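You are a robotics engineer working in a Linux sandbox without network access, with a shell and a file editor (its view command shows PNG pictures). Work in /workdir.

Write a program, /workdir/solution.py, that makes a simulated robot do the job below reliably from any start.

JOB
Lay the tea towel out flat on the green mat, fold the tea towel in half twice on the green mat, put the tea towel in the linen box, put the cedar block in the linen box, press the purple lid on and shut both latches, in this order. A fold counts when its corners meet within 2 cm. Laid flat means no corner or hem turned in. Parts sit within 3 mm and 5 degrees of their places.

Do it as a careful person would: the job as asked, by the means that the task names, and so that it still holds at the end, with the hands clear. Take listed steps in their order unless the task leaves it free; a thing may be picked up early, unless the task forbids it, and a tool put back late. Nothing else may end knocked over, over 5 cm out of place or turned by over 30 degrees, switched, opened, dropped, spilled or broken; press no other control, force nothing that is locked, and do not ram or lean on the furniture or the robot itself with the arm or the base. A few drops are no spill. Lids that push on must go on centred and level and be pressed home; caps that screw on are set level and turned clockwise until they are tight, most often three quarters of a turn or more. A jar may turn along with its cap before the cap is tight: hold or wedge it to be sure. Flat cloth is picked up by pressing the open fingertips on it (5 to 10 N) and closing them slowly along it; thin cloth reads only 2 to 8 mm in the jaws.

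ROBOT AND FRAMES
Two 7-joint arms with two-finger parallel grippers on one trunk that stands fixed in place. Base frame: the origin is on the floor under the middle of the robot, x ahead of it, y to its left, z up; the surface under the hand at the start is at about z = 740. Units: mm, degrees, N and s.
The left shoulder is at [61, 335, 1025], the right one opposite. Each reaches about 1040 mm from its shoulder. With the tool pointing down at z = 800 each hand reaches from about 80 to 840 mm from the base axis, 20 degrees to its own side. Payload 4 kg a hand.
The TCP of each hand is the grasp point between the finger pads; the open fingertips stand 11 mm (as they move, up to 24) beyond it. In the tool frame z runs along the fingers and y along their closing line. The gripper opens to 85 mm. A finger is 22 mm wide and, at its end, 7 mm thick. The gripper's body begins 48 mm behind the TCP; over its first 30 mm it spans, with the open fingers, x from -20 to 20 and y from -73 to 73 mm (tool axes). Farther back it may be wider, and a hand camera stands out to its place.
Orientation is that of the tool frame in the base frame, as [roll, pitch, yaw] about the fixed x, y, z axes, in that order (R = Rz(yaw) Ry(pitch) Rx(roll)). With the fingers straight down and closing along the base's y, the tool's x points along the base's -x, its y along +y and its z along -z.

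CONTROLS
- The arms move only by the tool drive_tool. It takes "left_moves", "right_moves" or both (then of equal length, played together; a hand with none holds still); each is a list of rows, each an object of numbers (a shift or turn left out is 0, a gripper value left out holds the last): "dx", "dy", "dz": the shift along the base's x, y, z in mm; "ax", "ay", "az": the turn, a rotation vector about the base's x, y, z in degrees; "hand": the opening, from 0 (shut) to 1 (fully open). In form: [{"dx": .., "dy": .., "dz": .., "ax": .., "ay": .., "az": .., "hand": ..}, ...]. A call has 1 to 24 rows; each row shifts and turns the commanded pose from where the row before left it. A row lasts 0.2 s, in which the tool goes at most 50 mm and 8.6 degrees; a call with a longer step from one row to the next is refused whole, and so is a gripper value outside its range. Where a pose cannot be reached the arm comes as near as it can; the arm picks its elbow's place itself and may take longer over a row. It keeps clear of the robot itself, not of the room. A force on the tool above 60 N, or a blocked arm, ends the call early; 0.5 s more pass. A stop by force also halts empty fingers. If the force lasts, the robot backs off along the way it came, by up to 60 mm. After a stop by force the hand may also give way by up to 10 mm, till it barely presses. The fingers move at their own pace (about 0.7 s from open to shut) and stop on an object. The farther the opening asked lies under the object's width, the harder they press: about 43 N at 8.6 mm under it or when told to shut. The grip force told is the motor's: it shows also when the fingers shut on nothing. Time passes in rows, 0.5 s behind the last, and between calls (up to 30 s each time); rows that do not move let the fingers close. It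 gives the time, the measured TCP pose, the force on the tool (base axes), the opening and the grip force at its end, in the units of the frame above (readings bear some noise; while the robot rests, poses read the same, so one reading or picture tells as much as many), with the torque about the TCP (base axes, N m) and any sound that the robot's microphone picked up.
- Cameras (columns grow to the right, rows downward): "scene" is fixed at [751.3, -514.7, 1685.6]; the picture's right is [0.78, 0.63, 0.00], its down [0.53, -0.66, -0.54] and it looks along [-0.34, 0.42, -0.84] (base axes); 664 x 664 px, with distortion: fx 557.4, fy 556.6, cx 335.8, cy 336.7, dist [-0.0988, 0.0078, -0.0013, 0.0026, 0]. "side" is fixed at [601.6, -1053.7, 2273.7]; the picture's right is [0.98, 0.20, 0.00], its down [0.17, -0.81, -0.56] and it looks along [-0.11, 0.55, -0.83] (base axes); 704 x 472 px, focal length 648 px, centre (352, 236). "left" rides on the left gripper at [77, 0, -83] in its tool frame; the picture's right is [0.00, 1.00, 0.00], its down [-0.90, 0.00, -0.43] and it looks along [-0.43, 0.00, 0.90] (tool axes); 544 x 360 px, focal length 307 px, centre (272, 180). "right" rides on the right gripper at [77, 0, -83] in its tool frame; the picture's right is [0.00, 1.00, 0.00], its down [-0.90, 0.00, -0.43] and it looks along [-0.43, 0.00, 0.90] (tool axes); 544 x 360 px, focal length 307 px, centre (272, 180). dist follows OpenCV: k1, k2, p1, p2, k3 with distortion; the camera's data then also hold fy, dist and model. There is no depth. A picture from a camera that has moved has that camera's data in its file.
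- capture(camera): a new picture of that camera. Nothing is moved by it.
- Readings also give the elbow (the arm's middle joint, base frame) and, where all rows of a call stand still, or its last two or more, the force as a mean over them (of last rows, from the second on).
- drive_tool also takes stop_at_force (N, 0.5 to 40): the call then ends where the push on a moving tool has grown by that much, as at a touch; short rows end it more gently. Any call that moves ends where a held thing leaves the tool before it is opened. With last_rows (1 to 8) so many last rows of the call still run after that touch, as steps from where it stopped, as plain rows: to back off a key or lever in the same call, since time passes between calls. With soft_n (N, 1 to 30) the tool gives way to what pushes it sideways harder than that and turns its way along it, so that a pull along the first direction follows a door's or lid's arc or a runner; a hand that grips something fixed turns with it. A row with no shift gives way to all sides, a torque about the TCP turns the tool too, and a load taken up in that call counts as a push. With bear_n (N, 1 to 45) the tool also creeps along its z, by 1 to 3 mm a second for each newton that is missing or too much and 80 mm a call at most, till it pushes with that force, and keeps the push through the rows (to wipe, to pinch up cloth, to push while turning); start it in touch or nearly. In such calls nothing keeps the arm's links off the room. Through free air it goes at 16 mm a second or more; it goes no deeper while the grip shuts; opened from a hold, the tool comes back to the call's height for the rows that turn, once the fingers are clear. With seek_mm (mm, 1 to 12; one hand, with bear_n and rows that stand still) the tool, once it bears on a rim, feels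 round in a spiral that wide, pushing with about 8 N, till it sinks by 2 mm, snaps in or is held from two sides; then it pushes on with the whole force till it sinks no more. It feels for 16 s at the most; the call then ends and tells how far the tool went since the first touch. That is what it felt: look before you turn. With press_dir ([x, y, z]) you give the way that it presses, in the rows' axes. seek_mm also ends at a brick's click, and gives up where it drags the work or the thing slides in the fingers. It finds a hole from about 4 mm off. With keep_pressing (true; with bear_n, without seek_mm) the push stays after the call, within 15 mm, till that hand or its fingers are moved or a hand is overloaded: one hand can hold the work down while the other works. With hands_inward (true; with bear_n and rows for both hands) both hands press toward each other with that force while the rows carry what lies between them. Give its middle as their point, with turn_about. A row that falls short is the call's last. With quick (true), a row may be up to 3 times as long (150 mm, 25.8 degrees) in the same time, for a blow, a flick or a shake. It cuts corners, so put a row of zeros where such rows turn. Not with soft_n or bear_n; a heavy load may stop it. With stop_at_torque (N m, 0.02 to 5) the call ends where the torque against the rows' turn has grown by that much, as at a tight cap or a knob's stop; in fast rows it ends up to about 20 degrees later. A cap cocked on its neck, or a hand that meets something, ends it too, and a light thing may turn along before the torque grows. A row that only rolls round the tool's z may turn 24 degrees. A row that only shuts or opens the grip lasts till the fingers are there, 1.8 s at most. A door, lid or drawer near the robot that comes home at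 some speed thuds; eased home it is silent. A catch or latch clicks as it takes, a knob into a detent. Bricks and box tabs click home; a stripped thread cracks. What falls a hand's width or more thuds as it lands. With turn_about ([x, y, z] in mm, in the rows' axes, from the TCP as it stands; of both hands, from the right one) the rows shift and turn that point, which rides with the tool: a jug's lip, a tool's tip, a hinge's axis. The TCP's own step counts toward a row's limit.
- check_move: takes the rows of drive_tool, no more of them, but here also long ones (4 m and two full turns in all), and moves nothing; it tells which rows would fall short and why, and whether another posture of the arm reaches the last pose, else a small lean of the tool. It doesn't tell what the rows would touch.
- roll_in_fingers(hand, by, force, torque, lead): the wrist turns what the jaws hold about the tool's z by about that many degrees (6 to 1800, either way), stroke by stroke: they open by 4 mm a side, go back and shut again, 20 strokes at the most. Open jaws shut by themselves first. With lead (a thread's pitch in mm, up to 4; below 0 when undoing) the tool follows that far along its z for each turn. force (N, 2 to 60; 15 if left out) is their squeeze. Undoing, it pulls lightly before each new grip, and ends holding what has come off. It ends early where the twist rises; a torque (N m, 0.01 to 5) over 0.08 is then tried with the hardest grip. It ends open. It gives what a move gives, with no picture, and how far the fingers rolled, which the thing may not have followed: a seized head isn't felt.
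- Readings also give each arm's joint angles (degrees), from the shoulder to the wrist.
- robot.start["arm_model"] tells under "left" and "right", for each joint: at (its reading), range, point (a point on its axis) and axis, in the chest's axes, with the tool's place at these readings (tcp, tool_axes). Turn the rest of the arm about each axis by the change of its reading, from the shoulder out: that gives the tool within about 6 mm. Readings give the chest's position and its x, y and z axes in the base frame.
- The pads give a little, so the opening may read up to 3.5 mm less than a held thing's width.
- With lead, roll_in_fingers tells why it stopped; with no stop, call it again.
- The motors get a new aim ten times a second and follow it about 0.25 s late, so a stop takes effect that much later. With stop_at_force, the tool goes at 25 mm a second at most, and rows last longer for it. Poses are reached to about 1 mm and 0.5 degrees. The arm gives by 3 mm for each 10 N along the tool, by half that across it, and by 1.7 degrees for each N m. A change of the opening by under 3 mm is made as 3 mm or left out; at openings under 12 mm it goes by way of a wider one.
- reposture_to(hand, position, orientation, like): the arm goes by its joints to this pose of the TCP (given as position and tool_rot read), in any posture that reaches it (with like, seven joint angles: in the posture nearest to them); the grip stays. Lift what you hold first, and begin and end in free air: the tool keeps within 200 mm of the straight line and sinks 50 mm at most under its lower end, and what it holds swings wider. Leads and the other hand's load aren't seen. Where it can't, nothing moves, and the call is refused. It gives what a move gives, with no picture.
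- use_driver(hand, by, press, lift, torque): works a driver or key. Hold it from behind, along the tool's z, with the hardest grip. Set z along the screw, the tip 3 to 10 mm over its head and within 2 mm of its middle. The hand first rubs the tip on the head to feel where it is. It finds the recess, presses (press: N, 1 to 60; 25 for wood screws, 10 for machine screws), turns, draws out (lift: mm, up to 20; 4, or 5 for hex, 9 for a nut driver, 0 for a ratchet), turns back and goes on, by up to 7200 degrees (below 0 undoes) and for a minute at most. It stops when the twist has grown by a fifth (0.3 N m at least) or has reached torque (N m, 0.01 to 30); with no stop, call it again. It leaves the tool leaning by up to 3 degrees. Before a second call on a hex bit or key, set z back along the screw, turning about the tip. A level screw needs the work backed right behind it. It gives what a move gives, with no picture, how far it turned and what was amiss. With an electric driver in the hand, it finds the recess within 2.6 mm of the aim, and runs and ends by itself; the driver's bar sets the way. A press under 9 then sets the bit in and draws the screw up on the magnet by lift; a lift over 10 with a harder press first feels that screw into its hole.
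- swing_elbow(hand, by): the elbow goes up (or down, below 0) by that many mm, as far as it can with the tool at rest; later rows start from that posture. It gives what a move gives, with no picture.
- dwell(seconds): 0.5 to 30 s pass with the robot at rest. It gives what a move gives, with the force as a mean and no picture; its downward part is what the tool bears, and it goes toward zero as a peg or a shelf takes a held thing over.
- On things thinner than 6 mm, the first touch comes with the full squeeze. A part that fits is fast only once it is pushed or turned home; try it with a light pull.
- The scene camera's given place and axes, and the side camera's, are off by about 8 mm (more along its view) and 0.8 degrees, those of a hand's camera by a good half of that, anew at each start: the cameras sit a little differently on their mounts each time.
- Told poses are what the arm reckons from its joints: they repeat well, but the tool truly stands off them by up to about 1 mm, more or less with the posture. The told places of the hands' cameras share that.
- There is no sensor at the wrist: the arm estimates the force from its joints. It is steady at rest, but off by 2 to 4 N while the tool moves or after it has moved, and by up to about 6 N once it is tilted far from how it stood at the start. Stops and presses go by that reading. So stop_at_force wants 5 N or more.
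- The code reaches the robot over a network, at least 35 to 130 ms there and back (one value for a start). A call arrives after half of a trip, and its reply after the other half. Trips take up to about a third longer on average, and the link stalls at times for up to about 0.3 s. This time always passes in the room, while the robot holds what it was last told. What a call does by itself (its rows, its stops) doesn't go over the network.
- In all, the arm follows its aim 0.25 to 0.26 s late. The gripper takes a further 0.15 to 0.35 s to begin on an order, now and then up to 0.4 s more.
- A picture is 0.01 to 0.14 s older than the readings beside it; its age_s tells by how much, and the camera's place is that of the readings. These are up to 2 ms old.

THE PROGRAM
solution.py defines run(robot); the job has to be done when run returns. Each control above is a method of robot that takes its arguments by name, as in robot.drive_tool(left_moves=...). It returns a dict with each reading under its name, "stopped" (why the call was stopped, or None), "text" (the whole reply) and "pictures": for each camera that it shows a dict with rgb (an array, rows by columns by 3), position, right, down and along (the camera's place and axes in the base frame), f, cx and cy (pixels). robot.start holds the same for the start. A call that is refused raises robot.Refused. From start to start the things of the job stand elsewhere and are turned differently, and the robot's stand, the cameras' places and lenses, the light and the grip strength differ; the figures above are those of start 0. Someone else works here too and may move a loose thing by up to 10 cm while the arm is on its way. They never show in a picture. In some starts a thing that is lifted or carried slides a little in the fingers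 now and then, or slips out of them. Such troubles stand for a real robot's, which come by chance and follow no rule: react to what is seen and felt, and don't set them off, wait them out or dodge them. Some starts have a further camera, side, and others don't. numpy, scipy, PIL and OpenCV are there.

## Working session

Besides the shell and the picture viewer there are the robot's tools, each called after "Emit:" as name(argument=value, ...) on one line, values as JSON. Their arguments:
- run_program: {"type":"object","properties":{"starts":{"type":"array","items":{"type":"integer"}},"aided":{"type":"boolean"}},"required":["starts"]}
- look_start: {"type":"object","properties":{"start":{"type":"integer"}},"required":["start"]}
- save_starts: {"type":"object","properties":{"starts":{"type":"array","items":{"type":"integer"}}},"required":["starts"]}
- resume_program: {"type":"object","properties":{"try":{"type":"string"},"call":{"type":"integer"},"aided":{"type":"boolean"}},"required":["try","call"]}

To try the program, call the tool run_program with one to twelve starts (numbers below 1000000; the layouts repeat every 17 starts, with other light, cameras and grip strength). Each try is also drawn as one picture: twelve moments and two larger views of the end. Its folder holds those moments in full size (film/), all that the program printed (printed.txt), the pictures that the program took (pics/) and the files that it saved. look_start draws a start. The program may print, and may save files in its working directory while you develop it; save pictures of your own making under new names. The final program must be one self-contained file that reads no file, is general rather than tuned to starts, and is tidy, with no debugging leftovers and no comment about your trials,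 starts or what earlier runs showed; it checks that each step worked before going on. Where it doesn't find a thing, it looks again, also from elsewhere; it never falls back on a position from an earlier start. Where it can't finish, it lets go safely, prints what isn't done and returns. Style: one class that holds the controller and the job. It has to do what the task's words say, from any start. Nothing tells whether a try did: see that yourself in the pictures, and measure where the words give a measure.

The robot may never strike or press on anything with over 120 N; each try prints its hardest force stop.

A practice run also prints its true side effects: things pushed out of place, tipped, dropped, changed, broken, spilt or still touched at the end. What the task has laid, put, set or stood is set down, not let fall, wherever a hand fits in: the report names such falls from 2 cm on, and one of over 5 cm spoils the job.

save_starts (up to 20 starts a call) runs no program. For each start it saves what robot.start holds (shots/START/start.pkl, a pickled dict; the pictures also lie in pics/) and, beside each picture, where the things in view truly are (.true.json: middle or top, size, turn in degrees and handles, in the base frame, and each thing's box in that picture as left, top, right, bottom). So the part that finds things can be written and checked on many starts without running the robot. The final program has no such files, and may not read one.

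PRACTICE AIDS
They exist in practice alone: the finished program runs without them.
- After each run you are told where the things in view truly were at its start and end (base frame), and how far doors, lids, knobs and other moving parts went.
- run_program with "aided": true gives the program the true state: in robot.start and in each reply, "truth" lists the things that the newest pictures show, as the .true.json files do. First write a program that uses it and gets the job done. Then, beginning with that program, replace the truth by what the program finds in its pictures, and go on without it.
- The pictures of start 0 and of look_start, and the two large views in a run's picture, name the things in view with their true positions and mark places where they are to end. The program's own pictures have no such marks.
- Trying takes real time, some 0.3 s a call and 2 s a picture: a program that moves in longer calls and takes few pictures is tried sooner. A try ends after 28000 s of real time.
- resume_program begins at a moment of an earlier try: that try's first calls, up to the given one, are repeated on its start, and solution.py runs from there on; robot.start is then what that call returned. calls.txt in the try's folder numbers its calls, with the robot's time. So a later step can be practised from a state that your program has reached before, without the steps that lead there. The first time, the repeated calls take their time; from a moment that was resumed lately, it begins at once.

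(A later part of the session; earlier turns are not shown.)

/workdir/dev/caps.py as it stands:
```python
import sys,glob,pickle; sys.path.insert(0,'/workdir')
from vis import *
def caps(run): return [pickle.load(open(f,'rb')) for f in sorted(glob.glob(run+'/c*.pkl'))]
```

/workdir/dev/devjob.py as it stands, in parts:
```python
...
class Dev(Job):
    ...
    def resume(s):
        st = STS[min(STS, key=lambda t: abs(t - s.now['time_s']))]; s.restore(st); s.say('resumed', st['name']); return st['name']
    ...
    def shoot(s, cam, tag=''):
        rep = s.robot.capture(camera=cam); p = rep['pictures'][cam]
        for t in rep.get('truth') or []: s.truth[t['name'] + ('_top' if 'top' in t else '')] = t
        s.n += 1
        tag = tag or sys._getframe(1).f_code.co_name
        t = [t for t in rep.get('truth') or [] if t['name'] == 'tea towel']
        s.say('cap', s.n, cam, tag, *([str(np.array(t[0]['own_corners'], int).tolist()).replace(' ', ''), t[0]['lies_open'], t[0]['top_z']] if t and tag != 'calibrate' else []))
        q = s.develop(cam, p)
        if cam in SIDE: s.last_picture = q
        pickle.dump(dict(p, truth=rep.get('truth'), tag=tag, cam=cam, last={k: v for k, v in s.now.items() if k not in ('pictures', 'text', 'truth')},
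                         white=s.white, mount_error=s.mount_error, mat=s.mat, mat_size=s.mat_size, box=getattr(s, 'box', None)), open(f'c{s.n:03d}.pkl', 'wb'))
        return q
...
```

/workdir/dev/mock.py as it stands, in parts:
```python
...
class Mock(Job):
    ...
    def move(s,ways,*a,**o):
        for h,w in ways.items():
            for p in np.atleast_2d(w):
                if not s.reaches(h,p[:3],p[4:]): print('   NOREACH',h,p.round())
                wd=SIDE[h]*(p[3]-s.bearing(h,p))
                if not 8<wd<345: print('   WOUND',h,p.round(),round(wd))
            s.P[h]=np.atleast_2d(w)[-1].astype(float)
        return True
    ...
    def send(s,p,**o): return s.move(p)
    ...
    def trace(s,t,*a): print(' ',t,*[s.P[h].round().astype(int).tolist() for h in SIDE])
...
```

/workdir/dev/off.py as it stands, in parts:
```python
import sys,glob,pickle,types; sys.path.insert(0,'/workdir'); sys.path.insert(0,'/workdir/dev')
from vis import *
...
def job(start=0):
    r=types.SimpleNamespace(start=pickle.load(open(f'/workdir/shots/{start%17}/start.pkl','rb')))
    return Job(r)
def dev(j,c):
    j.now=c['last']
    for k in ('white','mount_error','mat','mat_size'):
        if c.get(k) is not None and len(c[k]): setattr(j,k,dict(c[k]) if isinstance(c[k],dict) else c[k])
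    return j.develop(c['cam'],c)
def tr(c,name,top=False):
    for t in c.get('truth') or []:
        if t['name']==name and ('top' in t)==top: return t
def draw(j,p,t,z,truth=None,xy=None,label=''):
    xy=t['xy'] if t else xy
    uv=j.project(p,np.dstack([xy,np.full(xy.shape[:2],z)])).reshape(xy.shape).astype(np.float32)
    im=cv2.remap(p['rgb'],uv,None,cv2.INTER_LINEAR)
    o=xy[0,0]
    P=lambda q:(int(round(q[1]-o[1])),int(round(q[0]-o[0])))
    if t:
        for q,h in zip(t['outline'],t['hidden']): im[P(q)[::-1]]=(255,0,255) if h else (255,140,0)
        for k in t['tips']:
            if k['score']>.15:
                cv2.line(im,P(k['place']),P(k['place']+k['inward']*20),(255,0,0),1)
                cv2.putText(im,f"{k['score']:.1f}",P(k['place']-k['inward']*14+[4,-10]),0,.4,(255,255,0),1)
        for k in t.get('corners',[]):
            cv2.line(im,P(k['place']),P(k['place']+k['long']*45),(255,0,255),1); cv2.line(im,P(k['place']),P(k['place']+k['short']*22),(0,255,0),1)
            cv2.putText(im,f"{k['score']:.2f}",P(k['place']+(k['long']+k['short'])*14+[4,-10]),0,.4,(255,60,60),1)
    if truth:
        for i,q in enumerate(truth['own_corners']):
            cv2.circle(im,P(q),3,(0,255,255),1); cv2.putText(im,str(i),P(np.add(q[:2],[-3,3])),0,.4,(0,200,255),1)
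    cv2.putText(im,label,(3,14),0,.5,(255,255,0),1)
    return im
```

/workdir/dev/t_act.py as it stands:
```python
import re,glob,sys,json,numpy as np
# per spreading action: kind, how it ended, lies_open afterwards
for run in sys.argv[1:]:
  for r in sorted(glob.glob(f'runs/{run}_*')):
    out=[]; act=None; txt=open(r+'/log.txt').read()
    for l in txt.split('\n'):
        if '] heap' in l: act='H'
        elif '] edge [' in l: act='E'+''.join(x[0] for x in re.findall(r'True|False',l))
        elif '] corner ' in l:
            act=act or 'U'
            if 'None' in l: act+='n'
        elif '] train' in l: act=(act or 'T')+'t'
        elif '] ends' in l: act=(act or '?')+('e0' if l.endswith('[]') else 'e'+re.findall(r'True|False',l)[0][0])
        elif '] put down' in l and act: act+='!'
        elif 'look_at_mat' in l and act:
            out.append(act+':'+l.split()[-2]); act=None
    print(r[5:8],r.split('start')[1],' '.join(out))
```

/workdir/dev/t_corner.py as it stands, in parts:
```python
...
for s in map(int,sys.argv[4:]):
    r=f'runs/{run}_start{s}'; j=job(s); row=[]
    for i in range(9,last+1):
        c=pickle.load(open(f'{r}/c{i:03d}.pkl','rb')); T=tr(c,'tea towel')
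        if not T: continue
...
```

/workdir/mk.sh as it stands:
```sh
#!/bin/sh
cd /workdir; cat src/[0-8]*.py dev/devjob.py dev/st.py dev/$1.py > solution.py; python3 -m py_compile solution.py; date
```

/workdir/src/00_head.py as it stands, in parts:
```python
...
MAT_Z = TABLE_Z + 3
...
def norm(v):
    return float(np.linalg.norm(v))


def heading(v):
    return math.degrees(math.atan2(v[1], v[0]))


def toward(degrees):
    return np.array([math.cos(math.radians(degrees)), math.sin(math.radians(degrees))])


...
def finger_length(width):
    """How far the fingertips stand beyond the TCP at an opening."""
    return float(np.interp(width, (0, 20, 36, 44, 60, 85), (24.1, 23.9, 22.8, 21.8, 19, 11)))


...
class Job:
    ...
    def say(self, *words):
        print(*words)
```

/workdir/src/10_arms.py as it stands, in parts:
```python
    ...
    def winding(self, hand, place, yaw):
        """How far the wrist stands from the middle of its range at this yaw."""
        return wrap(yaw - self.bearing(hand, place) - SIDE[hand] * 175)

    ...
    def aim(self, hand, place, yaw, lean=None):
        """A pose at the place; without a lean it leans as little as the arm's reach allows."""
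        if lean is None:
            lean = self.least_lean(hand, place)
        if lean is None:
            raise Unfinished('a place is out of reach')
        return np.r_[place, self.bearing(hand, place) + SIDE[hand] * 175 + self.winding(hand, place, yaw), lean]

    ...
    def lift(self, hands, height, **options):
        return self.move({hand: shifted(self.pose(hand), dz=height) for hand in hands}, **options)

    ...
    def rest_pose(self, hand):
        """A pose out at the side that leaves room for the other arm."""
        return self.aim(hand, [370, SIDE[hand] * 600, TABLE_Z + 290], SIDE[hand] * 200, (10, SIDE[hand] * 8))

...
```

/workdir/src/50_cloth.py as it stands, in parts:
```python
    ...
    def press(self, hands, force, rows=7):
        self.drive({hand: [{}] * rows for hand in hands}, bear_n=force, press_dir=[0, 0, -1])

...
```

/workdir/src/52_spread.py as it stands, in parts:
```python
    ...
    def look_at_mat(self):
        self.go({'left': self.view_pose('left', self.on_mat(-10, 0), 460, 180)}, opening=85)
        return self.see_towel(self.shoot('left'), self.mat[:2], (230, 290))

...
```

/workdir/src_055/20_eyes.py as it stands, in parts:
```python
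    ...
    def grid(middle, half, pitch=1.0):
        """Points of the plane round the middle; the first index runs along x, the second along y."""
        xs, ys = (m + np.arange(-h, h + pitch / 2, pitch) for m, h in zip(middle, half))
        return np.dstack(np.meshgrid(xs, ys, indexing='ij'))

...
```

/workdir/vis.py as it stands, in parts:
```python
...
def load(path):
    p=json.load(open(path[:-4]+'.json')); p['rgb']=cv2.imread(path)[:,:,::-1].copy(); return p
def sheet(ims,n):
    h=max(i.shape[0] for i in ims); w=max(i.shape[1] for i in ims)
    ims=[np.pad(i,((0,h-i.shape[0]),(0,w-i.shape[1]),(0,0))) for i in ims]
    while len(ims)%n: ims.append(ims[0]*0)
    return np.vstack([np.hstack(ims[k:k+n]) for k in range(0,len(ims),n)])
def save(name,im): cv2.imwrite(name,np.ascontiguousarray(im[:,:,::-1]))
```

View /workdir/v/a.png

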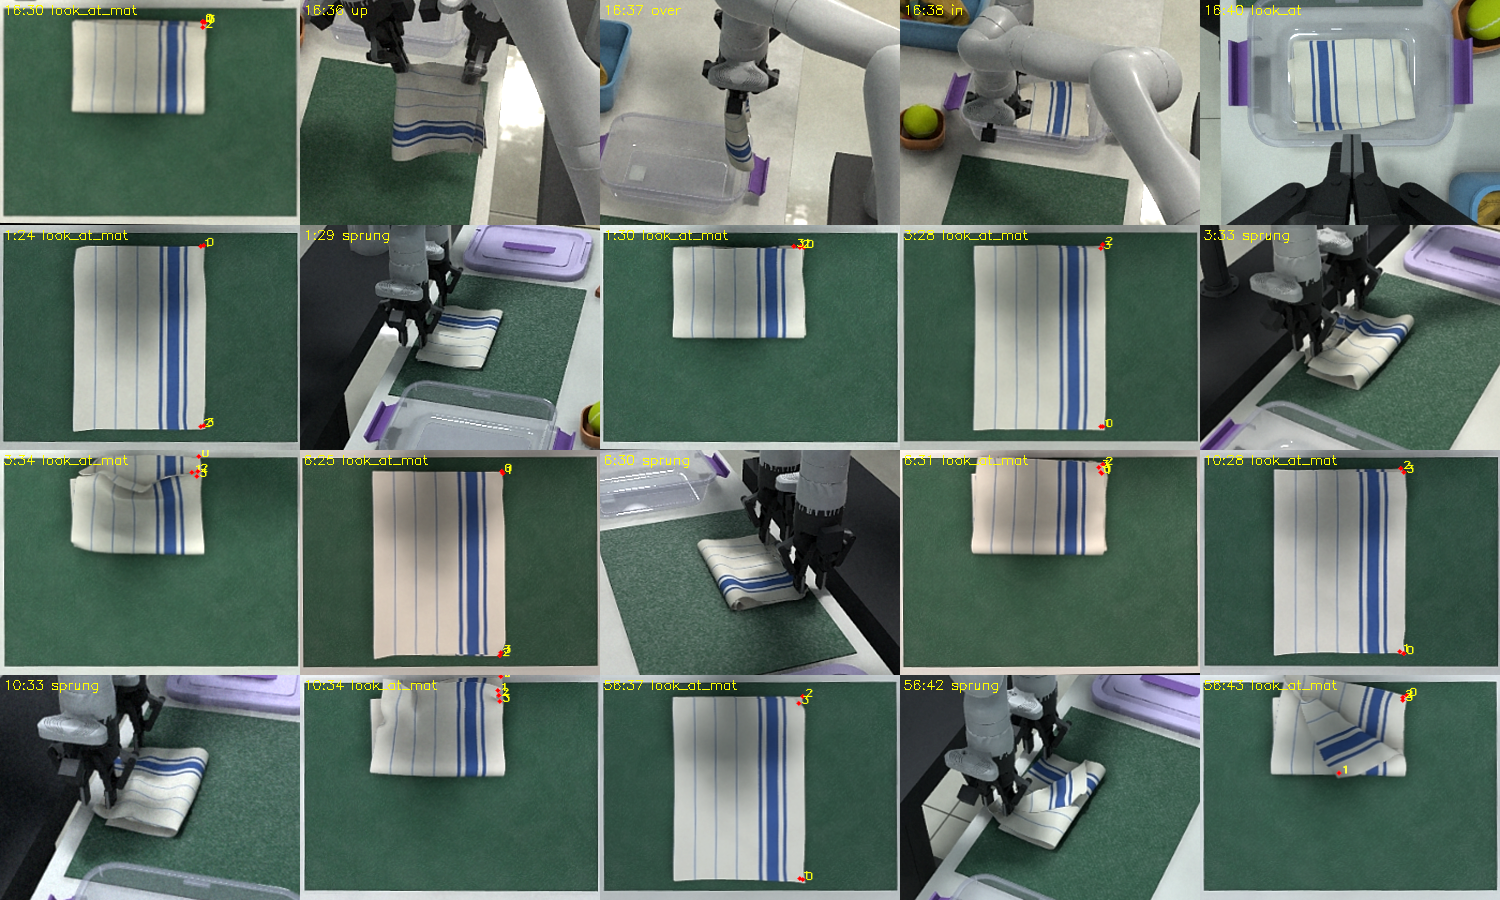

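```bash
cd /workdir && for s in 11 13 15 82; do echo == $s; grep -B4 -A2 "NOTE" runs/056_start$s/log.txt | cut -c1-330; done; python3 dev/t_act.py 056
```

```text
== 11
[356s 1087r] cap 40 left look_at_mat [[596,210,757],[613,-160,754],[451,-231,741],[356,155,744]] 0.9 767.0
[356s 1088r] frame [[354.0, 154.0], [611.0, 211.0], [658.0, -181.0], [449.0, -230.0]] dent 31.8 lack 60.7 bare [3.0, 2.5, 0.0, 3.9] share 87.7
[365s 1094r] cap 41 right corners_below [[596,210,757],[613,-160,754],[451,-231,741],[356,155,744]] 0.9 767.0
[365s 1094r] corner [449.4, -229.5] 108.0 [451.9, -229.0]
[381s 1120r] NOTE stopped in row 7 (right hand): the held thing left the tool; the commanded pose is now the measured one
[381s 1120r] pinched R [456,-199,780,-159,1,0] z=780.0 F=[-0.3,-1.5,6.7] w=0.0 g=24 j=[29,37,15,112,-18,31,20] in row 7 (right hand): the held 
[382s 1123r] lifted R [455,-198,793,-159,1,0] z=793.4 F=[0.4,-0.8,-0.5] w=0.0 g=24 j=[30,35,16,112,-17,33,19] 
[391s 1141r] pinched R [454,-192,769,-158,0,0] z=768.6 F=[-1.5,1.9,4.3] w=0.0 g=24 j=[28,39,14,112,-18,30,20] 
[392s 1144r] NOTE stopped in row 2 (right hand): the held thing left the tool; the commanded pose is now the measured one
[392s 1144r] lifted R [453,-193,781,-158,0,0] z=781.2 F=[0.1,-0.4,-1.3] w=0.0 g=24 j=[29,37,15,112,-17,32,19] in row 2 (right hand): the held 
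[401s 1165r] pinched R [454,-185,768,-158,0,0] z=768.4 F=[-0.1,0.6,8.1] w=2.3 g=29 j=[29,39,14,112,-18,30,18] 
== 13
[304s 932r] pinched L [416,41,769,81,0,0] z=768.8 F=[0.4,0.6,6.6] w=2.1 g=6 j=[12,50,-42,103,46,45,20] 
[305s 936r] lifted L [415,42,782,81,0,0] z=781.6 F=[-0.3,0.8,0.0] w=2.1 g=5 j=[11,49,-43,102,45,46,21] 
[311s 973r] taut L [239,220,1056,90,0,0] z=1056.4 F=[-1.1,-2.0,-0.5] w=2.1 g=6 j=[-25,-17,-39,114,-11,79,80] R [240,-220,1057,-145,0,0] z=1056.6 F=[1.0,2.2,-1.7] w=2.3 g=16 j=[31,-12,0,115,0,77,3] 
[311s 974r] cap 24 scene diagonal [[242,84,829],[242,-228,1012],[262,-106,845],[244,240,1020]] 0.2 1046.0
[315s 986r] NOTE stopped in row 14 (left hand): the held thing left the tool; the commanded pose is now the measured one
[315s 986r] put down ['right']
[324s 996r] cap 25 left look_at_mat [[322,79,749],[524,-228,744],[357,-130,745],[534,215,750]] 0.6 769.0
== 15
[103s 338r] pinched L [344,49,772,193,0,0] z=771.9 F=[0.7,0.5,6.7] w=4.5 g=7 j=[25,41,-28,114,35,32,-91] 
[104s 342r] lifted L [344,49,784,193,0,0] z=784.0 F=[0.6,0.6,0.2] w=3.6 g=4 j=[24,39,-29,114,34,34,-89] 
[114s 378r] train L [411,260,956,90,0,0] z=956.4 F=[-0.1,1.2,-0.5] w=3.6 g=4 j=[-41,35,-80,108,37,69,38] R [370,-600,1030,-200,10,-8] z=1030.0 F=[-1.3,-2.7,-1.2] w=85.2 g=0 j=[-162,-32,-83,102,-42,73,66] 
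[118s 391r] cap 15 right look_beside [[367,162,744],[391,117,744],[404,282,869],[400,243,862]] 0.2 953.0
[124s 409r] NOTE stopped in row 3 (right hand): the arm was blocked (hand on the other arm); the commanded pose is now the measured one
[126s 414r] NOTE stopped in row 2 (right hand): the arm was blocked (hand on the other arm); the commanded pose is now the measured one
[126s 414r] unwind right [-98.6, -69.7, -85.9, 62.1, -67.5, 106.4, 62.7] [53.919943227239806, 25, 0, 100, 0, 70, np.float64(26.05441658892414)]
[126s 415r] refused
[127s 419r] NOTE stopped in row 2 (right hand): the arm was blocked (hand on the other arm); the commanded pose is now the measured one
[128s 422r] SHORT right [395.8, 130.3, 970.0, -100.0, 0.0, 0.0] err [-1.6, -3.5, -24.1, -0.4, -1.6, -3.9] [-99, -65, -89, 60, -64, 104, 62] [394.2, 126.8, 945.9, -100.4, -1.6, -3.9]
[128s 422r] TEXT ["right joints allow a turn about the tool's z of: [240.0, -120.0]", 'stops so far: 3']
--
[141s 462r] pinched R [396,132,767,-100,0,0] z=766.8 F=[-0.9,-1.3,6.6] w=0.0 g=23 j=[-114,-54,-153,77,-27,53,47] 
[142s 466r] lifted R [396,131,778,-100,0,0] z=777.5 F=[-0.7,-1.5,-1.0] w=0.0 g=24 j=[-115,-53,-154,77,-25,54,46] 
[153s 496r] pinched R [398,138,767,-100,0,0] z=766.9 F=[-0.4,-1.8,6.2] w=0.0 g=23 j=[-115,-54,-155,76,-24,53,45] 
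[155s 502r] lifted R [397,137,779,-100,0,0] z=779.0 F=[1.4,-1.7,-1.1] w=0.0 g=23 j=[-123,-52,-170,76,-9,51,35] 
[162s 526r] NOTE stopped in row 3 (right hand): the held thing left the tool; the commanded pose is now the measured one
[164s 531r] pinched R [398,138,767,-100,0,0] z=766.9 F=[1.4,-1.5,-0.1] w=0.0 g=21 j=[-120,-53,-165,76,-15,51,39] 
[165s 536r] lifted R [398,138,782,-100,0,0] z=782.3 F=[0.4,-1.6,0.8] w=0.0 g=22 j=[-123,-51,-171,76,-8,52,34] 
== 82
[434s 1207r] cap 43 scene diagonal [[339,246,1033],[399,-44,896],[338,-231,1021],[324,72,878]] 0.2 1067.0
[444s 1236r] cap 44 left look_beside [[663,226,748],[520,-51,744],[621,-227,753],[464,64,754]] 0.6 782.0
[444s 1237r] ends [480.5, 65.7, 743.0] [([458.0, 53.0], False)]
[459s 1284r] pinched L [483,58,769,195,1,0] z=769.1 F=[-0.4,2.1,7.7] w=7.6 g=19 j=[55,49,37,95,-38,47,-16] 
[460s 1288r] NOTE stopped in row 2 (left hand): the held thing left the tool; the commanded pose is now the measured one
[460s 1288r] lifted L [481,59,780,195,0,0] z=779.7 F=[-1.2,1.9,-0.2] w=0.0 g=22 j=[55,48,37,95,-37,48,-17] in row 2 (left hand): the held t
[476s 1340r] pinched L [489,58,769,195,0,0] z=768.7 F=[0.3,-1.0,4.8] w=3.2 g=6 j=[54,50,36,94,-38,47,-16] 
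056 1 HteT:0.8 UteT:0.8
056 10 HteT:0.8 UteT:0.8
056 11 HteT:0.8 UteT:0.8
056 13 Hte0!:0.6 UteT:0.4 Ut!:0.6 UteT:0.8
056 15 Hnnt!:0.2 Unt!:0.3 UteT:0.8 UteT:0.8
056 16 HteT:0.8
056 3 HteT:0.8 UnnteT:0.7 Ute0!:0.5
056 4 Hte0!:0.5 Ut!:0.5 Unte0!:0.6 UteT:0.8
056 56 HteT:0.8 UteT:0.8
056 6 HteT:0.8 Unte0!:0.3
056 68 HteT:0.8 Ut!:0.2
056 82 HteT:0.9 UteF:0.7
```

```bash
cd /workdir && cat > dev/t_c3.py <<'E'
import sys,re; sys.path.insert(0,'/workdir/dev')
from off import *
# t_c3.py RUN starts... : for each open look_at_mat, the corners from close, with height and offset from the parallelogram of the others
run=sys.argv[1]; rows=[]; N=12
for s in map(int,sys.argv[2:]):
    r=f'runs/{run}_start{s}'; j=job(s); row=[]
    for f in sorted(glob.glob(r+'/c*.pkl')):
        c=pickle.load(open(f,'rb')); T=tr(c,'tea towel')
        if not T or c['tag']!='look_at_mat' or T['lies_open']<0.8: continue
        p=dev(j,c); C=np.array(T['own_corners'],float); q=C[3]
        up=np.cross(C[1]-C[0],C[3]-C[0])[2]>0
        xy=j.grid(q[:2],(32,32),0.5); im=draw(j,p,None,745,None,xy).copy()
        im=np.clip(im*(215/max(1,np.percentile(im,95))),0,255).astype(np.uint8); cv2.circle(im,(64,64),1,(255,0,0),-1)
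        cv2.putText(im,f"{s}:{f[-7:-4]} {'A' if up else 'B'} {'far' if q[0]>j.mat[0] else 'near'} h{int(q[2]-744)}",(2,11),0,.36,(255,255,0),1)
        cv2.putText(im,f"{np.linalg.norm((C[3]-C[0])[:2]):.0f} {np.linalg.norm((C[3]-C[2])[:2]):.0f}",(2,124),0,.36,(255,255,0),1); row.append(im)
    row=row[:N]
    if row: rows+=row
rows+=[rows[0]*0]*(-len(rows)%N)
save('v/a.png',sheet(rows,N))
E
python3 dev/t_c3.py 056 82 56 68 11 1 3 4 6 10 16
```

```text
(no output)
```

View /workdir/v/a.png

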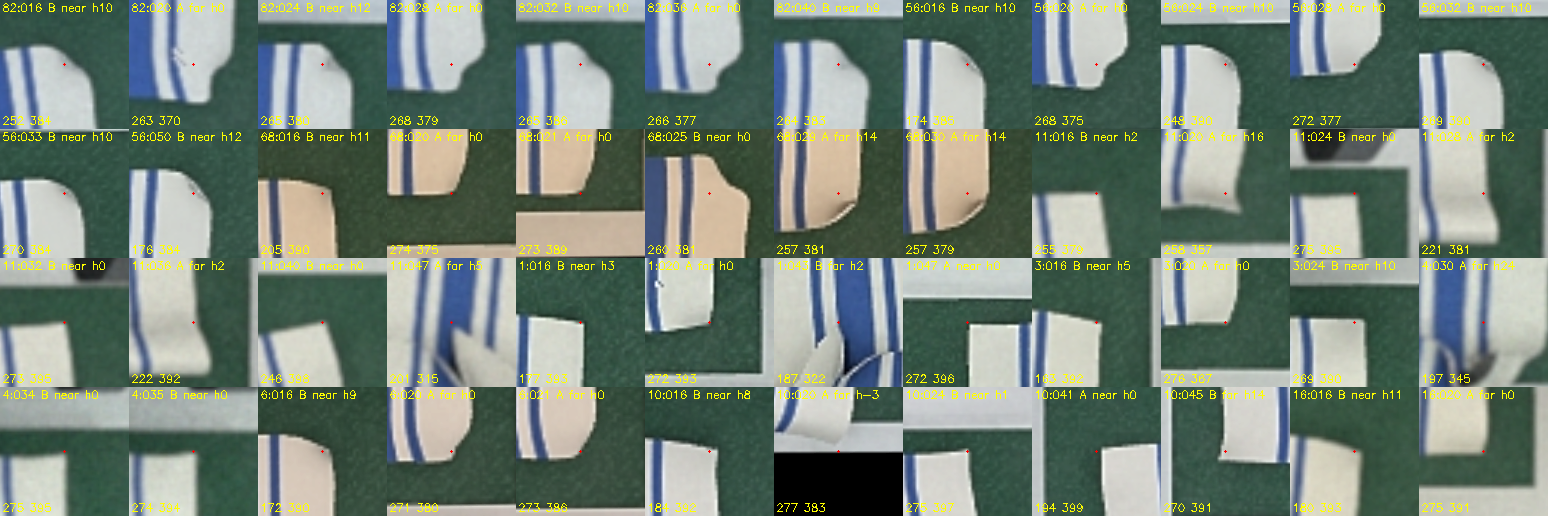

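```bash
cd /workdir && for s in 60 61 63 64 67; do echo == $s; grep -B1 -E "RES[123]" runs/055_start$s/log.txt | grep cap | cut -c1-160; done; grep -n "capture" runs/056_start82/calls.txt | sed -n '20,28p'; grep -E "cap 2[345] " runs/056_start82/log.txt | cut -c1-120;  grep -n "capture" runs/056_start16/calls.txt | sed -n '29,32p'; cat dev/st.py | cut -c1-300; ls dev | tr '\n' ' '; sed -n '/def pack_towel/,/^$/p' src_055/54_fold.py; sed -n '/def fold_sides/,$p' src_055/54_fold.py
```

```text
== 60
[343s 1114r] cap 36 left look_at_mat [[253,62,755],[253,61,744],[531,58,744],[524,60,746]] 0.5 755.0
[394s 1241r] cap 43 left look_at_mat [[253,63,751],[254,62,744],[255,56,756],[255,56,754]] 0.3 759.0
[432s 1347r] cap 50 right look_at [[376,-441,750],[368,-383,744],[368,-448,758],[356,-430,749]] 0.2 786.0
== 61
[390s 1282r] cap 33 left look_at_mat [[252,64,750],[257,61,744],[529,56,750],[525,62,754]] 0.5 754.0
[432s 1373r] cap 40 left look_at_mat [[253,61,746],[257,59,744],[257,63,755],[248,61,750]] 0.3 760.0
[469s 1507r] cap 47 right look_at [[363,-447,744],[370,-421,744],[363,-448,753],[359,-451,748]] 0.2 778.0
== 63
[342s 979r] cap 32 left look_at_mat [[528,112,749],[525,110,744],[247,109,744],[257,111,759]] 0.5 759.0
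[386s 1122r] cap 39 left look_at_mat [[245,106,747],[261,112,752],[247,109,744],[249,110,747]] 0.3 760.0
[425s 1258r] cap 46 right look_at [[346,-370,746],[342,-346,756],[352,-351,744],[349,-367,745]] 0.3 775.0
== 64
[279s 844r] cap 28 left look_at_mat [[524,60,756],[528,61,746],[253,57,744],[254,57,752]] 0.5 756.0
[321s 992r] cap 35 left look_at_mat [[245,57,748],[248,50,755],[253,56,744],[255,54,746]] 0.3 765.0
[357s 1157r] cap 42 right look_at [[347,-423,746],[350,-407,754],[354,-407,744],[358,-418,747]] 0.3 777.0
== 67
[270s 869r] cap 24 left look_at_mat [[578,112,751],[576,111,747],[301,106,744],[310,109,759]] 0.5 759.0
[309s 995r] cap 31 left look_at_mat [[303,113,752],[339,113,754],[301,106,744],[305,111,750]] 0.3 767.0
[347s 1173r] cap 38 right look_at [[402,-383,752],[407,-342,754],[408,-374,744],[403,-376,747]] 0.2 776.0
94:94 182.4 s capture
96:96 188.2 s capture
97:97 188.4 s capture
109:109 211.0 s capture
112:112 217.0 s capture
114:114 222.5 s capture
115:115 222.6 s capture
127:127 244.6 s capture
130:130 250.5 s capture
[211s 606r] cap 23 scene sprung [[619,175,748],[619,-214,746],[343,-218,751],[353,162,756]] 1.0 756.0
[217s 616r] cap 24 left look_at_mat [[618,175,752],[615,-213,755],[343,-218,751],[353,162,756]] 1.0 756.0
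[222s 624r] cap 25 left corners_below [[618,175,752],[615,-213,755],[343,-218,751],[353,162,756]] 1.0 756.0
122:122 257.2 s capture
125:125 263.2 s capture
127:127 269.5 s capture
132:132 283.5 s capture
STS={291.1: {'white': {'scene': [-0.04100000113248825, 0.03200000151991844, 4.919000148773193], 'right': [-0.03400000184774399, 0.03200000151991844, 5.178999900817871], 'left': [0.032999999821186066, 0.01600000075995922, 5.241000175476074], 'side': [0.004999999888241291, 0.03099999949336052, 4.70100
base.py caps.py col.py devjob.py e1.py e10.py e11.py e12.py e13.py e14.py e15.py e16.py e17.py e18.py e19.py e2.py e20.py e21.py e22.py e23.py e24.py e25.py e26.py e27.py e28.py e29.py e3.py e30.py e31.py e33.py e34.py e35.py e36.py e4.py e40.py e41.py e42.py e43.py e44.py e45.py e46.py e47.py e47_.py e48.py e48_.py e49.py e49_.py e5.py e50.py e50_.py e51.py e51_.py e54.py e56.py e7.py e8.py e9.py lib10.py lib11.py lib8.py lib9.py mkst.py mock.py off.py old_50_towel.txt sh.py st.py st2.txt sum.sh t1.py t2.py t_act.py t_c3.py t_caps.py t_corner.py t_f.py t_fr.py t_g2.py t_h2.py t_heap.py t_lid.py t_mat.py t_things.py t_turn.py tv.py     def pack_towel(self, towel, box):
        """Takes the folded towel by its first crease, from which all layers hang, and draws it down on to the box's
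        floor, so that the loose edges trail. Tells whether the hand held it to the end."""
        hand, width, length = 'right', 48, 176
        middle, angle, size = self.rectangle(towel['outline'])
        angle = self.mat[2] + 90 + wrap(angle - self.mat[2] - 90, 90)
        inward, edge = toward(angle), middle - toward(angle) * (size[0] / 2 - 2)
        self.send({'left': self.rest_pose('left')})
        self.hover({hand: self.plan_sweep(hand, edge, inward, width, 3.5, 180)[0][0]})
        close = self.look_close(hand)
        if close is None:
            return False
        edge = self.cloth_ends(close, edge, angle)[0]
        if not self.gather_edge({hand: edge}, {hand: inward}, width, 3.5):
            return False
        yaw = self.pose(hand)[3]
        if not self.carry({hand: yaw}, (0, 0), [(110, 0, 110), (150, 0, 160), (170, 0, length + 100)], 25, np.r_[edge, angle]):
            return False
        self.peek('up'); self.trace('up', [hand])
        yaws = {hand: yaw + box[2] + 180 - angle}
        if not self.carry(yaws, (0, 0), [(-100, 0, length + 100)], 30, box):
            return False
        self.peek('over')
        if not self.carry(yaws, (0, 0), [(-104, 0, length + 14), (-70, 0, length - 8)], 18, box):
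            return False
        self.peek('touch')
        if not self.carry(yaws, (0, 0), [(-20, 0, length - 48), (60, 0, 48), (84, 0, 14)], 18, box):
            return False
        self.trace('in', [hand]); self.peek('in')
        self.grip([hand], 30)
        self.lift([hand], 110, step=20)
        return True
    def fold_sides(self, towel):
        """The second fold: the hands turn the far side over on to the near one. Tells whether they held it to the end."""
        origin = self.take_side(towel, 1, 48, 2, 35)
        if origin is None:
            return False
        origin[:2] -= toward(origin[2]) * (self.rectangle(towel['outline'])[2][0] / 2 - 2)
        yaws, line = {hand: self.pose(hand)[3] for hand in SIDE}, (0, self.span())
        course = [(35, 0, 76), (0, 0, 80), (-55, 0, 60), (-85, 0, 28), (-95, 0, 12)]
        if not self.carry(yaws, line, course, step=14, origin=origin):
            return False
        self.stroke_hem(-toward(origin[2]), 7, 8)
        return True

    def pack_towel(self, towel, box):
        """Takes the folded towel by its first crease, from which all layers hang, and draws it down on to the box's
        floor, so that the loose edges trail. Tells whether the hand held it to the end."""
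        hand, width, length = 'right', 48, 176
        middle, angle, size = self.rectangle(towel['outline'])
        angle = self.mat[2] + 90 + wrap(angle - self.mat[2] - 90, 90)
        inward, edge = toward(angle), middle - toward(angle) * (size[0] / 2 - 2)
        self.send({'left': self.rest_pose('left')})
        self.hover({hand: self.plan_sweep(hand, edge, inward, width, 3.5, 180)[0][0]})
        close = self.look_close(hand)
        if close is None:
            return False
        edge = self.cloth_ends(close, edge, angle)[0]
        if not self.gather_edge({hand: edge}, {hand: inward}, width, 3.5):
            return False
        yaw = self.pose(hand)[3]
        if not self.carry({hand: yaw}, (0, 0), [(110, 0, 110), (150, 0, 160), (170, 0, length + 100)], 25, np.r_[edge, angle]):
            return False
        self.peek('up'); self.trace('up', [hand])
        yaws = {hand: yaw + box[2] + 180 - angle}
        if not self.carry(yaws, (0, 0), [(-100, 0, length + 100)], 30, box):
            return False
        self.peek('over')
        if not self.carry(yaws, (0, 0), [(-104, 0, length + 14), (-70, 0, length - 8)], 18, box):
            return False
        self.peek('touch')
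        if not self.carry(yaws, (0, 0), [(-20, 0, length - 48), (60, 0, 48), (84, 0, 14)], 18, box):
            return False
        self.trace('in', [hand]); self.peek('in')
        self.grip([hand], 30)
        self.lift([hand], 110, step=20)
        return True
```

```bash
cd /workdir && cat dev/mkst.py; cat dev/off.py; sed -n '108,114p' runs/056_start82/calls.txt; sed -n '123,127p' runs/056_start16/calls.txt
```

```text
import sys; sys.path.insert(0,'/workdir/dev')
from off import *
# usage: mkst.py 040_start30:17 ...  -> dev/st.py (calibration by time) and the call numbers
out={}
for a in sys.argv[1:]:
    r,n=a.split(':'); c=pickle.load(open(f'runs/{r}/c{int(n):03d}.pkl','rb'))
    calls=[l for l in open(f'runs/{r}/calls.txt') if 'capture' in l]
    f=lambda v:np.round(v,3).tolist()
    out[float(c['last']['time_s'])]=dict(white={k:f(v) for k,v in c['white'].items()},mount_error={k:f(v) for k,v in c['mount_error'].items()},mat=f(c['mat']),mat_size=f(c['mat_size']),name=a)
    print(a,c['last']['time_s'],calls[int(n)-1][:60].strip())
open('dev/st.py','w').write('STS='+repr(out)+'\n')
import sys,glob,pickle,types; sys.path.insert(0,'/workdir'); sys.path.insert(0,'/workdir/dev')
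from vis import *
from caps import caps
src=''.join(open(f).read() for f in sorted(glob.glob('/workdir/src/*.py')))
ns={}; exec(compile(src,'sol','exec'),ns); globals().update({k:v for k,v in ns.items() if not k.startswith('__')})
def job(start=0):
    r=types.SimpleNamespace(start=pickle.load(open(f'/workdir/shots/{start%17}/start.pkl','rb')))
    return Job(r)
def dev(j,c):
    j.now=c['last']
    for k in ('white','mount_error','mat','mat_size'):
        if c.get(k) is not None and len(c[k]): setattr(j,k,dict(c[k]) if isinstance(c[k],dict) else c[k])
    return j.develop(c['cam'],c)
def tr(c,name,top=False):
    for t in c.get('truth') or []:
        if t['name']==name and ('top' in t)==top: return t
def draw(j,p,t,z,truth=None,xy=None,label=''):
    xy=t['xy'] if t else xy
    uv=j.project(p,np.dstack([xy,np.full(xy.shape[:2],z)])).reshape(xy.shape).astype(np.float32)
    im=cv2.remap(p['rgb'],uv,None,cv2.INTER_LINEAR)
    o=xy[0,0]
    P=lambda q:(int(round(q[1]-o[1])),int(round(q[0]-o[0])))
    if t:
        for q,h in zip(t['outline'],t['hidden']): im[P(q)[::-1]]=(255,0,255) if h else (255,140,0)
        for k in t['tips']:
            if k['score']>.15:
                cv2.line(im,P(k['place']),P(k['place']+k['inward']*20),(255,0,0),1)
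                cv2.putText(im,f"{k['score']:.1f}",P(k['place']-k['inward']*14+[4,-10]),0,.4,(255,255,0),1)
        for k in t.get('corners',[]):
            cv2.line(im,P(k['place']),P(k['place']+k['long']*45),(255,0,255),1); cv2.line(im,P(k['place']),P(k['place']+k['short']*22),(0,255,0),1)
            cv2.putText(im,f"{k['score']:.2f}",P(k['place']+(k['long']+k['short'])*14+[4,-10]),0,.4,(255,60,60),1)
    if truth:
        for i,q in enumerate(truth['own_corners']):
            cv2.circle(im,P(q),3,(0,255,255),1); cv2.putText(im,str(i),P(np.add(q[:2],[-3,3])),0,.4,(0,200,255),1)
    cv2.putText(im,label,(3,14),0,.5,(255,255,0),1)
    return im
108 210.9 s drive_tool
109 211.0 s capture
110 213.3 s drive_tool
111 216.9 s drive_tool
112 217.0 s capture
113 222.4 s drive_tool
114 222.5 s capture
123 258.8 s drive_tool
124 263.2 s drive_tool
125 263.2 s capture
126 269.4 s drive_tool
127 269.5 s capture
```

```bash
cd /workdir && cp -r src src_056 && python3 dev/mkst.py 056_start82:24 056_start16:30 && cat > dev/e57.py <<'E'
def iron(s, hand, corner, out, force, hold):
    yaw = heading(out) + 90
    if abs(s.winding(hand, corner, yaw)) > 90: yaw += 180
    way = [s.aim(hand, np.r_[corner - out * on, MAT_Z + z + finger_length(0)], yaw) for on, z in ((34, 50), (34, 5), (7, 5))]
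    s.send({hand: way[0]}, opening=0)
    s.move({hand: way[1]}, step=20); s.move({hand: way[2]}, step=8)
    s.press([hand], force, hold)
    s.trace('pressed', [hand])
    s.lift([hand], 70, step=25)
    s.shoot(hand, 'ironed')
def run(robot):
    s = Dev(robot); s.resume()
    try:
        c3, o3 = np.array([342., 173]), toward(135)
        iron(s, 'left', c3, o3, 6, 4)
        s.now = robot.dwell(seconds=5); s.shoot('left', 'waited')
        iron(s, 'left', c3, o3, 25, 24)
        s.now = robot.dwell(seconds=5); s.shoot('left', 'waited')
        s.send({'left': s.rest_pose('left')})
        iron(s, 'right', np.array([619., -217]), toward(-45), 10, 5)
        s.look_at_mat()
    except Exception:
        import traceback; s.say(traceback.format_exc()[-600:])
E
./mk.sh e57
```

```text
056_start82:24 216.9 112 217.0 s capture
056_start16:30 263.2 125 263.2 s capture
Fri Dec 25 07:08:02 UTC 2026
```

Emit:
resume_program(try="056_start82", call=112, aided=true)

```text
start 82: the program ran to its end; ended at 268 s after 25 calls; force stops 0; side effects: none; picture: runs/057_start82/film.png
truly, at the start (base frame, mm): tea towel middle [794.0, -31.0, 763.0], its own corners [[759.0, 87.0, 741.0], [748.0, -57.0, 742.0], [829.0, -145.0, 741.0], [855.0, 42.0, 741.0]], 21% lying open; green mat top [490.0, -20.0, 743.0], turned -90.0 degrees; linen box top [525.0, -368.0, 744.0], turned -180.0 degrees; cedar block middle [682.0, 319.0, 749.0], turned 175.0 degrees; linen box lid middle [490.0, 338.0, 749.0], turned -180.0 degrees; linen box right latch middle [362.0, -368.0, 784.0], turned to 118.0 degrees (shut 0.0, open 120.0); linen box middle [525.0, -368.0, 775.0], turned -180.0 degrees; linen box left latch middle [689.0, -368.0, 784.0], turned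 to 118.0 degrees (shut 0.0, open 120.0)
truly, at the end (base frame, mm): tea towel middle [479.0, -21.0, 744.0], its own corners [[618.0, 175.0, 752.0], [616.0, -214.0, 754.0], [343.0, -218.0, 751.0], [345.0, 172.0, 755.0]], 100% lying open; green mat top [490.0, -20.0, 743.0], turned -90.0 degrees; linen box top [525.0, -368.0, 744.0], turned -180.0 degrees; cedar block middle [682.0, 319.0, 749.0], turned 175.0 degrees; linen box lid middle [490.0, 338.0, 749.0], turned -180.0 degrees; linen box right latch middle [362.0, -369.0, 784.0], turned to 118.1 degrees (shut 0.0, open 120.0); linen box middle [525.0, -368.0, 775.0], turned -180.0 degrees
truly, parts that move: linen box right latch turns from 0 (shut) to 120 (open) degrees: 118 at the start, 118 to 118.1 on the way, 118.1 at the end; linen box left latch turns from 0 (shut) to 120 (open) degrees: 118 at the start, 118 to 118.1 on the way, 118.1 at the end
```

```bash
cd /workdir; cut -c1-200 runs/057_start82/log.txt; python3 - <<'E'
import sys; sys.path.insert(0,'/workdir/dev')
from off import *
ims=[]
for i in range(1,7):
    c=pickle.load(open(f'runs/057_start82/c{i:03d}.pkl','rb')); ims.append(c['rgb'])
save('v/a.png',sheet([ims[k] for k in (0,2,4,5)],2))
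E
```

```text
[217s 0r] resumed 056_start82:24
[226s 25r] pressed L [347,168,768,225,0,0] z=768.5 F=[-2.3,0.2,6.2] w=0.0 g=32 j=[24,33,-5,128,9,18,-83] 
[227s 30r] cap 1 left ironed [[618,175,752],[615,-213,755],[343,-218,751],[345,172,755]] 1.0 755.0
[232s 40r] cap 2 left waited [[618,175,752],[615,-213,755],[343,-218,751],[345,172,755]] 1.0 755.0
[242s 75r] pressed L [348,167,768,225,0,0] z=768.0 F=[-5.0,3.8,24.6] w=0.0 g=32 j=[26,33,-4,128,7,17,-82] 
[243s 80r] cap 3 left ironed [[618,175,752],[615,-213,755],[343,-218,751],[345,172,755]] 1.0 755.0
[248s 91r] cap 4 left waited [[618,175,752],[615,-213,755],[343,-218,751],[345,172,755]] 1.0 755.0
[262s 130r] pressed R [614,-213,769,-135,0,0] z=768.6 F=[-4.3,-0.3,11.1] w=0.0 g=29 j=[29,55,34,80,-34,55,57] 
[263s 138r] cap 5 right ironed [[618,175,752],[616,-214,754],[343,-218,751],[345,172,755]] 1.0 755.0
[268s 148r] cap 6 left look_at_mat [[618,175,752],[616,-214,754],[343,-218,751],[345,172,755]] 1.0 755.0
```

View /workdir/v/a.png

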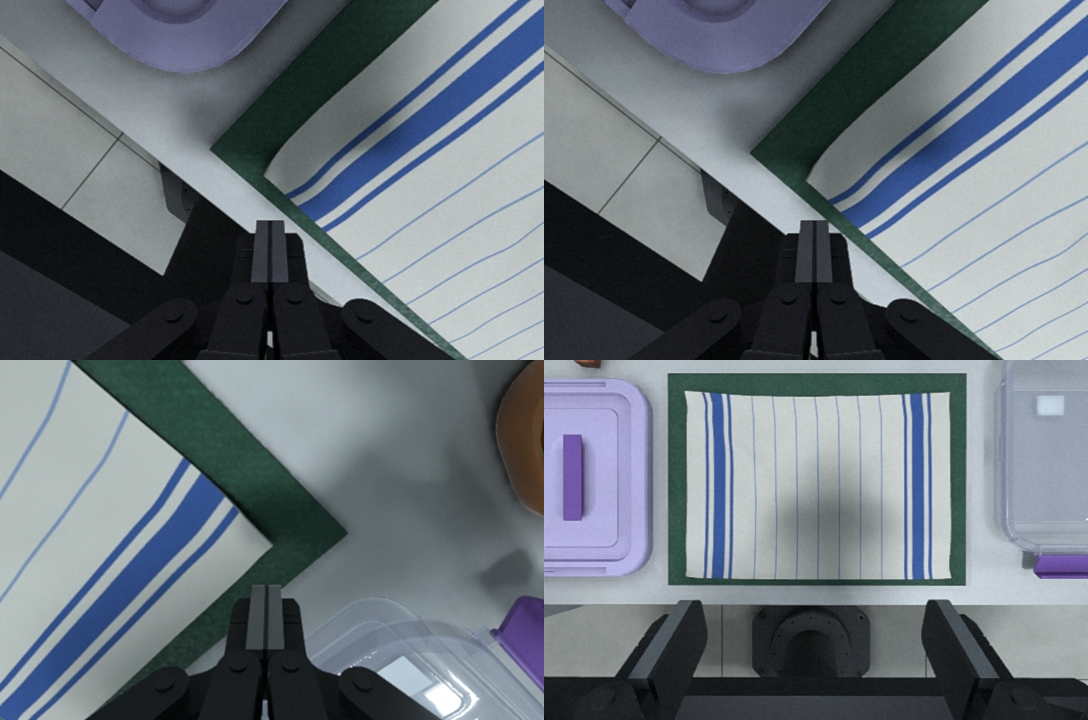

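```bash
cd /workdir
for s in 1 6; do echo == $s; grep -A22 "RES2" runs/056_start$s/log.txt | grep -v TEXT | cut -c1-260 | head -18; done; grep -m3 TEXT runs/056_start1/log.txt | cut -c1-400
```

```text
== 1
[244s 742r] RES2 [4.2, 10.5, 19.2, 10.1, 19.2]
[244s 742r] CHECK [203.0, 141.0] 97.2
[251s 749r] cap 31 right look_at [[304,112,745],[303,108,744],[304,107,754],[303,97,757]] 0.3 761.0
[255s 754r] SHORT right [320.6, -67.1, 874.8, -180.0, 6.0, 3.6] err [6.2, -8.4, -1.5, -3.7, -0.6, 2.0] [171, -34, 110, 124, 50, 44, -95] [326.8, -75.5, 873.3, -183.7, 5.4, 5.6]
[257s 756r] SHORT right [320.6, -67.1, 874.8, -180.0, 6.0, 3.6] err [6.6, -11.3, 1.0, -3.6, -0.1, 1.5] [167, -47, 94, 125, 62, 60, -109] [327.2, -78.4, 875.8, -183.6, 5.9, 5.1]
[258s 758r] SHORT right [327.2, -78.4, 970.0, -183.6, 5.9, 5.1] err [-10.4, 19.3, -0.6, 6.8, 0.4, -3.0] [168, -41, 84, 112, 49, 75, -96] [316.8, -59.1, 969.4, -176.8, 6.4, 2.2]
[259s 758r] unwind right [160.8, -41.5, 81.1, 115.2, 48.9, 72.6, -99.1] [45.71243082710056, 25, 0, 100, 0, 70, np.float64(-45.71243082710055)]
[259s 759r] refused
[260s 759r] unwound [168.5, -44.4, 86.2, 107.8, 45.0, 79.9, -93.7]
[262s 761r] cap 32 left look_close [[304,112,745],[303,108,744],[304,107,754],[303,97,757]] 0.3 761.0
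[262s 762r] side left [417.8, -85.8] [415.8, -86.8]
[262s 763r] cap 33 right look_close [[304,112,745],[303,108,744],[304,107,754],[303,97,757]] 0.3 761.0
[262s 763r] side right [322.8, -85.8] [319.3, -86.8]
[264s 765r] SHORT right [317.1, -68.1, 784.8, -180.0, 6.1, 3.6] err [1.4, -0.8, 23.3, -0.1, -0.2, 0.0] [175, -64, 94, 128, 79, 71, -122] [318.5, -68.9, 808.1, -180.1, 5.9, 3.7]
[265s 767r] SHORT left [423.9, -68.1, 768.5, 180.0, -22.5, 3.6] err [-0.0, 0.5, 13.0, 0.1, -0.2, 0.1] [46, 61, 13, 60, -22, 81, -29] [423.9, -67.6, 781.5, 180.1, -22.7, 3.7]
[265s 767r] SHORT right [317.1, -68.1, 766.8, -180.0, 6.1, 3.6] err [2.7, -1.9, 35.2, -0.1, -0.2, 0.0] [175, -66, 94, 128, 80, 72, -123] [319.8, -70.0, 802.0, -180.1, 5.9, 3.7]
[269s 781r] swept L [425,-50,776,180,-23,10] z=776.3 F=[2.4,-0.4,3.6] w=4.7 g=30 j=[47,63,15,57,-19,85,-31] R [319,-52,798,-180,6,10] z=798.3 F=[0.9,0.8,0.4] w=0.0 g=34 j=[173,-71,91,130,87,72,-126] 
[270s 787r] SHORT left [425.0, -17.7, 832.0, 180.0, -22.5, 9.6] err [-0.0, -14.8, -20.9, -0.1, -0.1, 0.2] [47, 59, 15, 60, -18, 86, -30] [425.0, -32.5, 811.1, 179.9, -22.6, 9.8]
== 6
[300s 930r] RES2 [3.0, 9.4, 13.9, 22.8, 22.8]
[300s 930r] CHECK [206.4, 148.5] 95.9
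[306s 939r] cap 32 right look_at [[254,57,745],[256,59,744],[242,60,762],[246,54,756]] 0.3 766.0
[312s 947r] cap 33 left look_close [[254,57,745],[256,59,744],[242,60,762],[246,54,756]] 0.3 766.0
[312s 947r] side left [353.9, -138.6] [352.9, -137.6]
[312s 948r] cap 34 right look_close [[254,57,745],[256,59,744],[242,60,762],[246,54,756]] 0.3 766.0
[312s 948r] side right [251.4, -137.3] [249.4, -131.8]
[315s 953r] SHORT left [361.0, -119.0, 786.4, 179.3, -21.8, 3.9] err [-0.3, -0.4, 22.4, 0.0, -0.2, 0.2] [65, 61, 40, 63, -44, 89, -24] [360.7, -119.4, 808.8, 179.3, -22.0, 4.2]
[315s 953r] SHORT right [247.6, -113.1, 784.8, -180.7, 5.7, 3.6] err [2.3, -1.6, 34.4, -0.4, 0.1, 0.1] [175, -56, 91, 141, 76, 64, -135] [249.9, -114.7, 819.2, -181.1, 5.9, 3.7]
[316s 955r] SHORT left [361.0, -119.0, 768.4, 179.3, -21.8, 3.9] err [0.0, -0.4, 35.3, -0.1, -0.2, -0.2] [65, 62, 40, 63, -44, 88, -24] [361.0, -119.4, 803.7, 179.2, -22.0, 3.7]
[316s 955r] SHORT right [247.6, -113.1, 766.8, -180.7, 5.7, 3.6] err [3.7, -1.2, 50.3, -0.4, 0.3, 0.5] [175, -57, 91, 141, 77, 65, -136] [251.3, -114.3, 817.1, -181.1, 6.1, 4.1]
[319s 960r] swept L [362,-101,803,179,-22,10] z=803.1 F=[1.4,-1.4,0.0] w=0.0 g=30 j=[65,63,41,60,-41,92,-26] R [251,-96,816,-182,6,10] z=816.5 F=[-1.9,-0.5,-2.9] w=0.0 g=31 j=[173,-58,91,143,83,61,-139] 
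[320s 962r] SHORT left [362.7, -68.6, 831.9, 179.3, -21.7, 9.9] err [0.2, -22.0, -29.9, -0.2, -0.1, 0.3] [66, 63, 41, 62, -40, 91, -25] [362.9, -90.6, 802.0, 179.1, -21.8, 10.1]
[320s 962r] SHORT right [247.9, -62.8, 830.5, -180.7, 5.8, 9.5] err [3.2, -27.9, -21.3, -0.3, 0.2, 0.8] [174, -60, 91, 143, 86, 63, -141] [251.1, -90.7, 809.2, -181.0, 6.0, 10.4]
[320s 962r] LAYER LEFT ['left', 'right'] [0.0, 0.0]
[321s 963r] SHORT left [362.3, -100.6, 776.9, 179.3, -21.7, 9.9] err [0.6, 10.1, 25.1, -0.2, 0.0, 0.3] [66, 63, 41, 62, -40, 91, -25] [362.9, -90.5, 802.0, 179.1, -21.7, 10.1]
[321s 963r] SHORT right [247.5, -94.8, 775.5, -180.7, 5.8, 9.5] err [4.2, 5.1, 33.7, -0.3, 0.2, 0.7] [175, -60, 91, 143, 86, 63, -141] [251.7, -89.7, 809.2, -181.0, 6.0, 10.3]
[324s 968r] SHORT right [247.5, -107.1, 784.9, -180.7, 6.3, 3.6] err [7.6, 8.6, 24.3, -0.8, 0.0, 4.3] [175, -60, 91, 142, 83, 65, -140] [255.1, -98.5, 809.2, -181.5, 6.3, 7.9]
[255s 754r] TEXT ["left joints allow a turn about the tool's z of: [240.0, -110.0]", "right joints allow a turn about the tool's z of: [80.0, -290.0]"]
[257s 756r] TEXT ['right hand out of reach, approached as far as the arm can: row 1 (row 1: joint 1 at its end (1 is at the shoulder); short by 4.0 mm and 2.0 degrees)', "right joints allow a turn about the tool's z of: [70.0, -280.0]"]
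[258s 758r] TEXT ["right joints allow a turn about the tool's z of: [110.0, -280.0]"]
```

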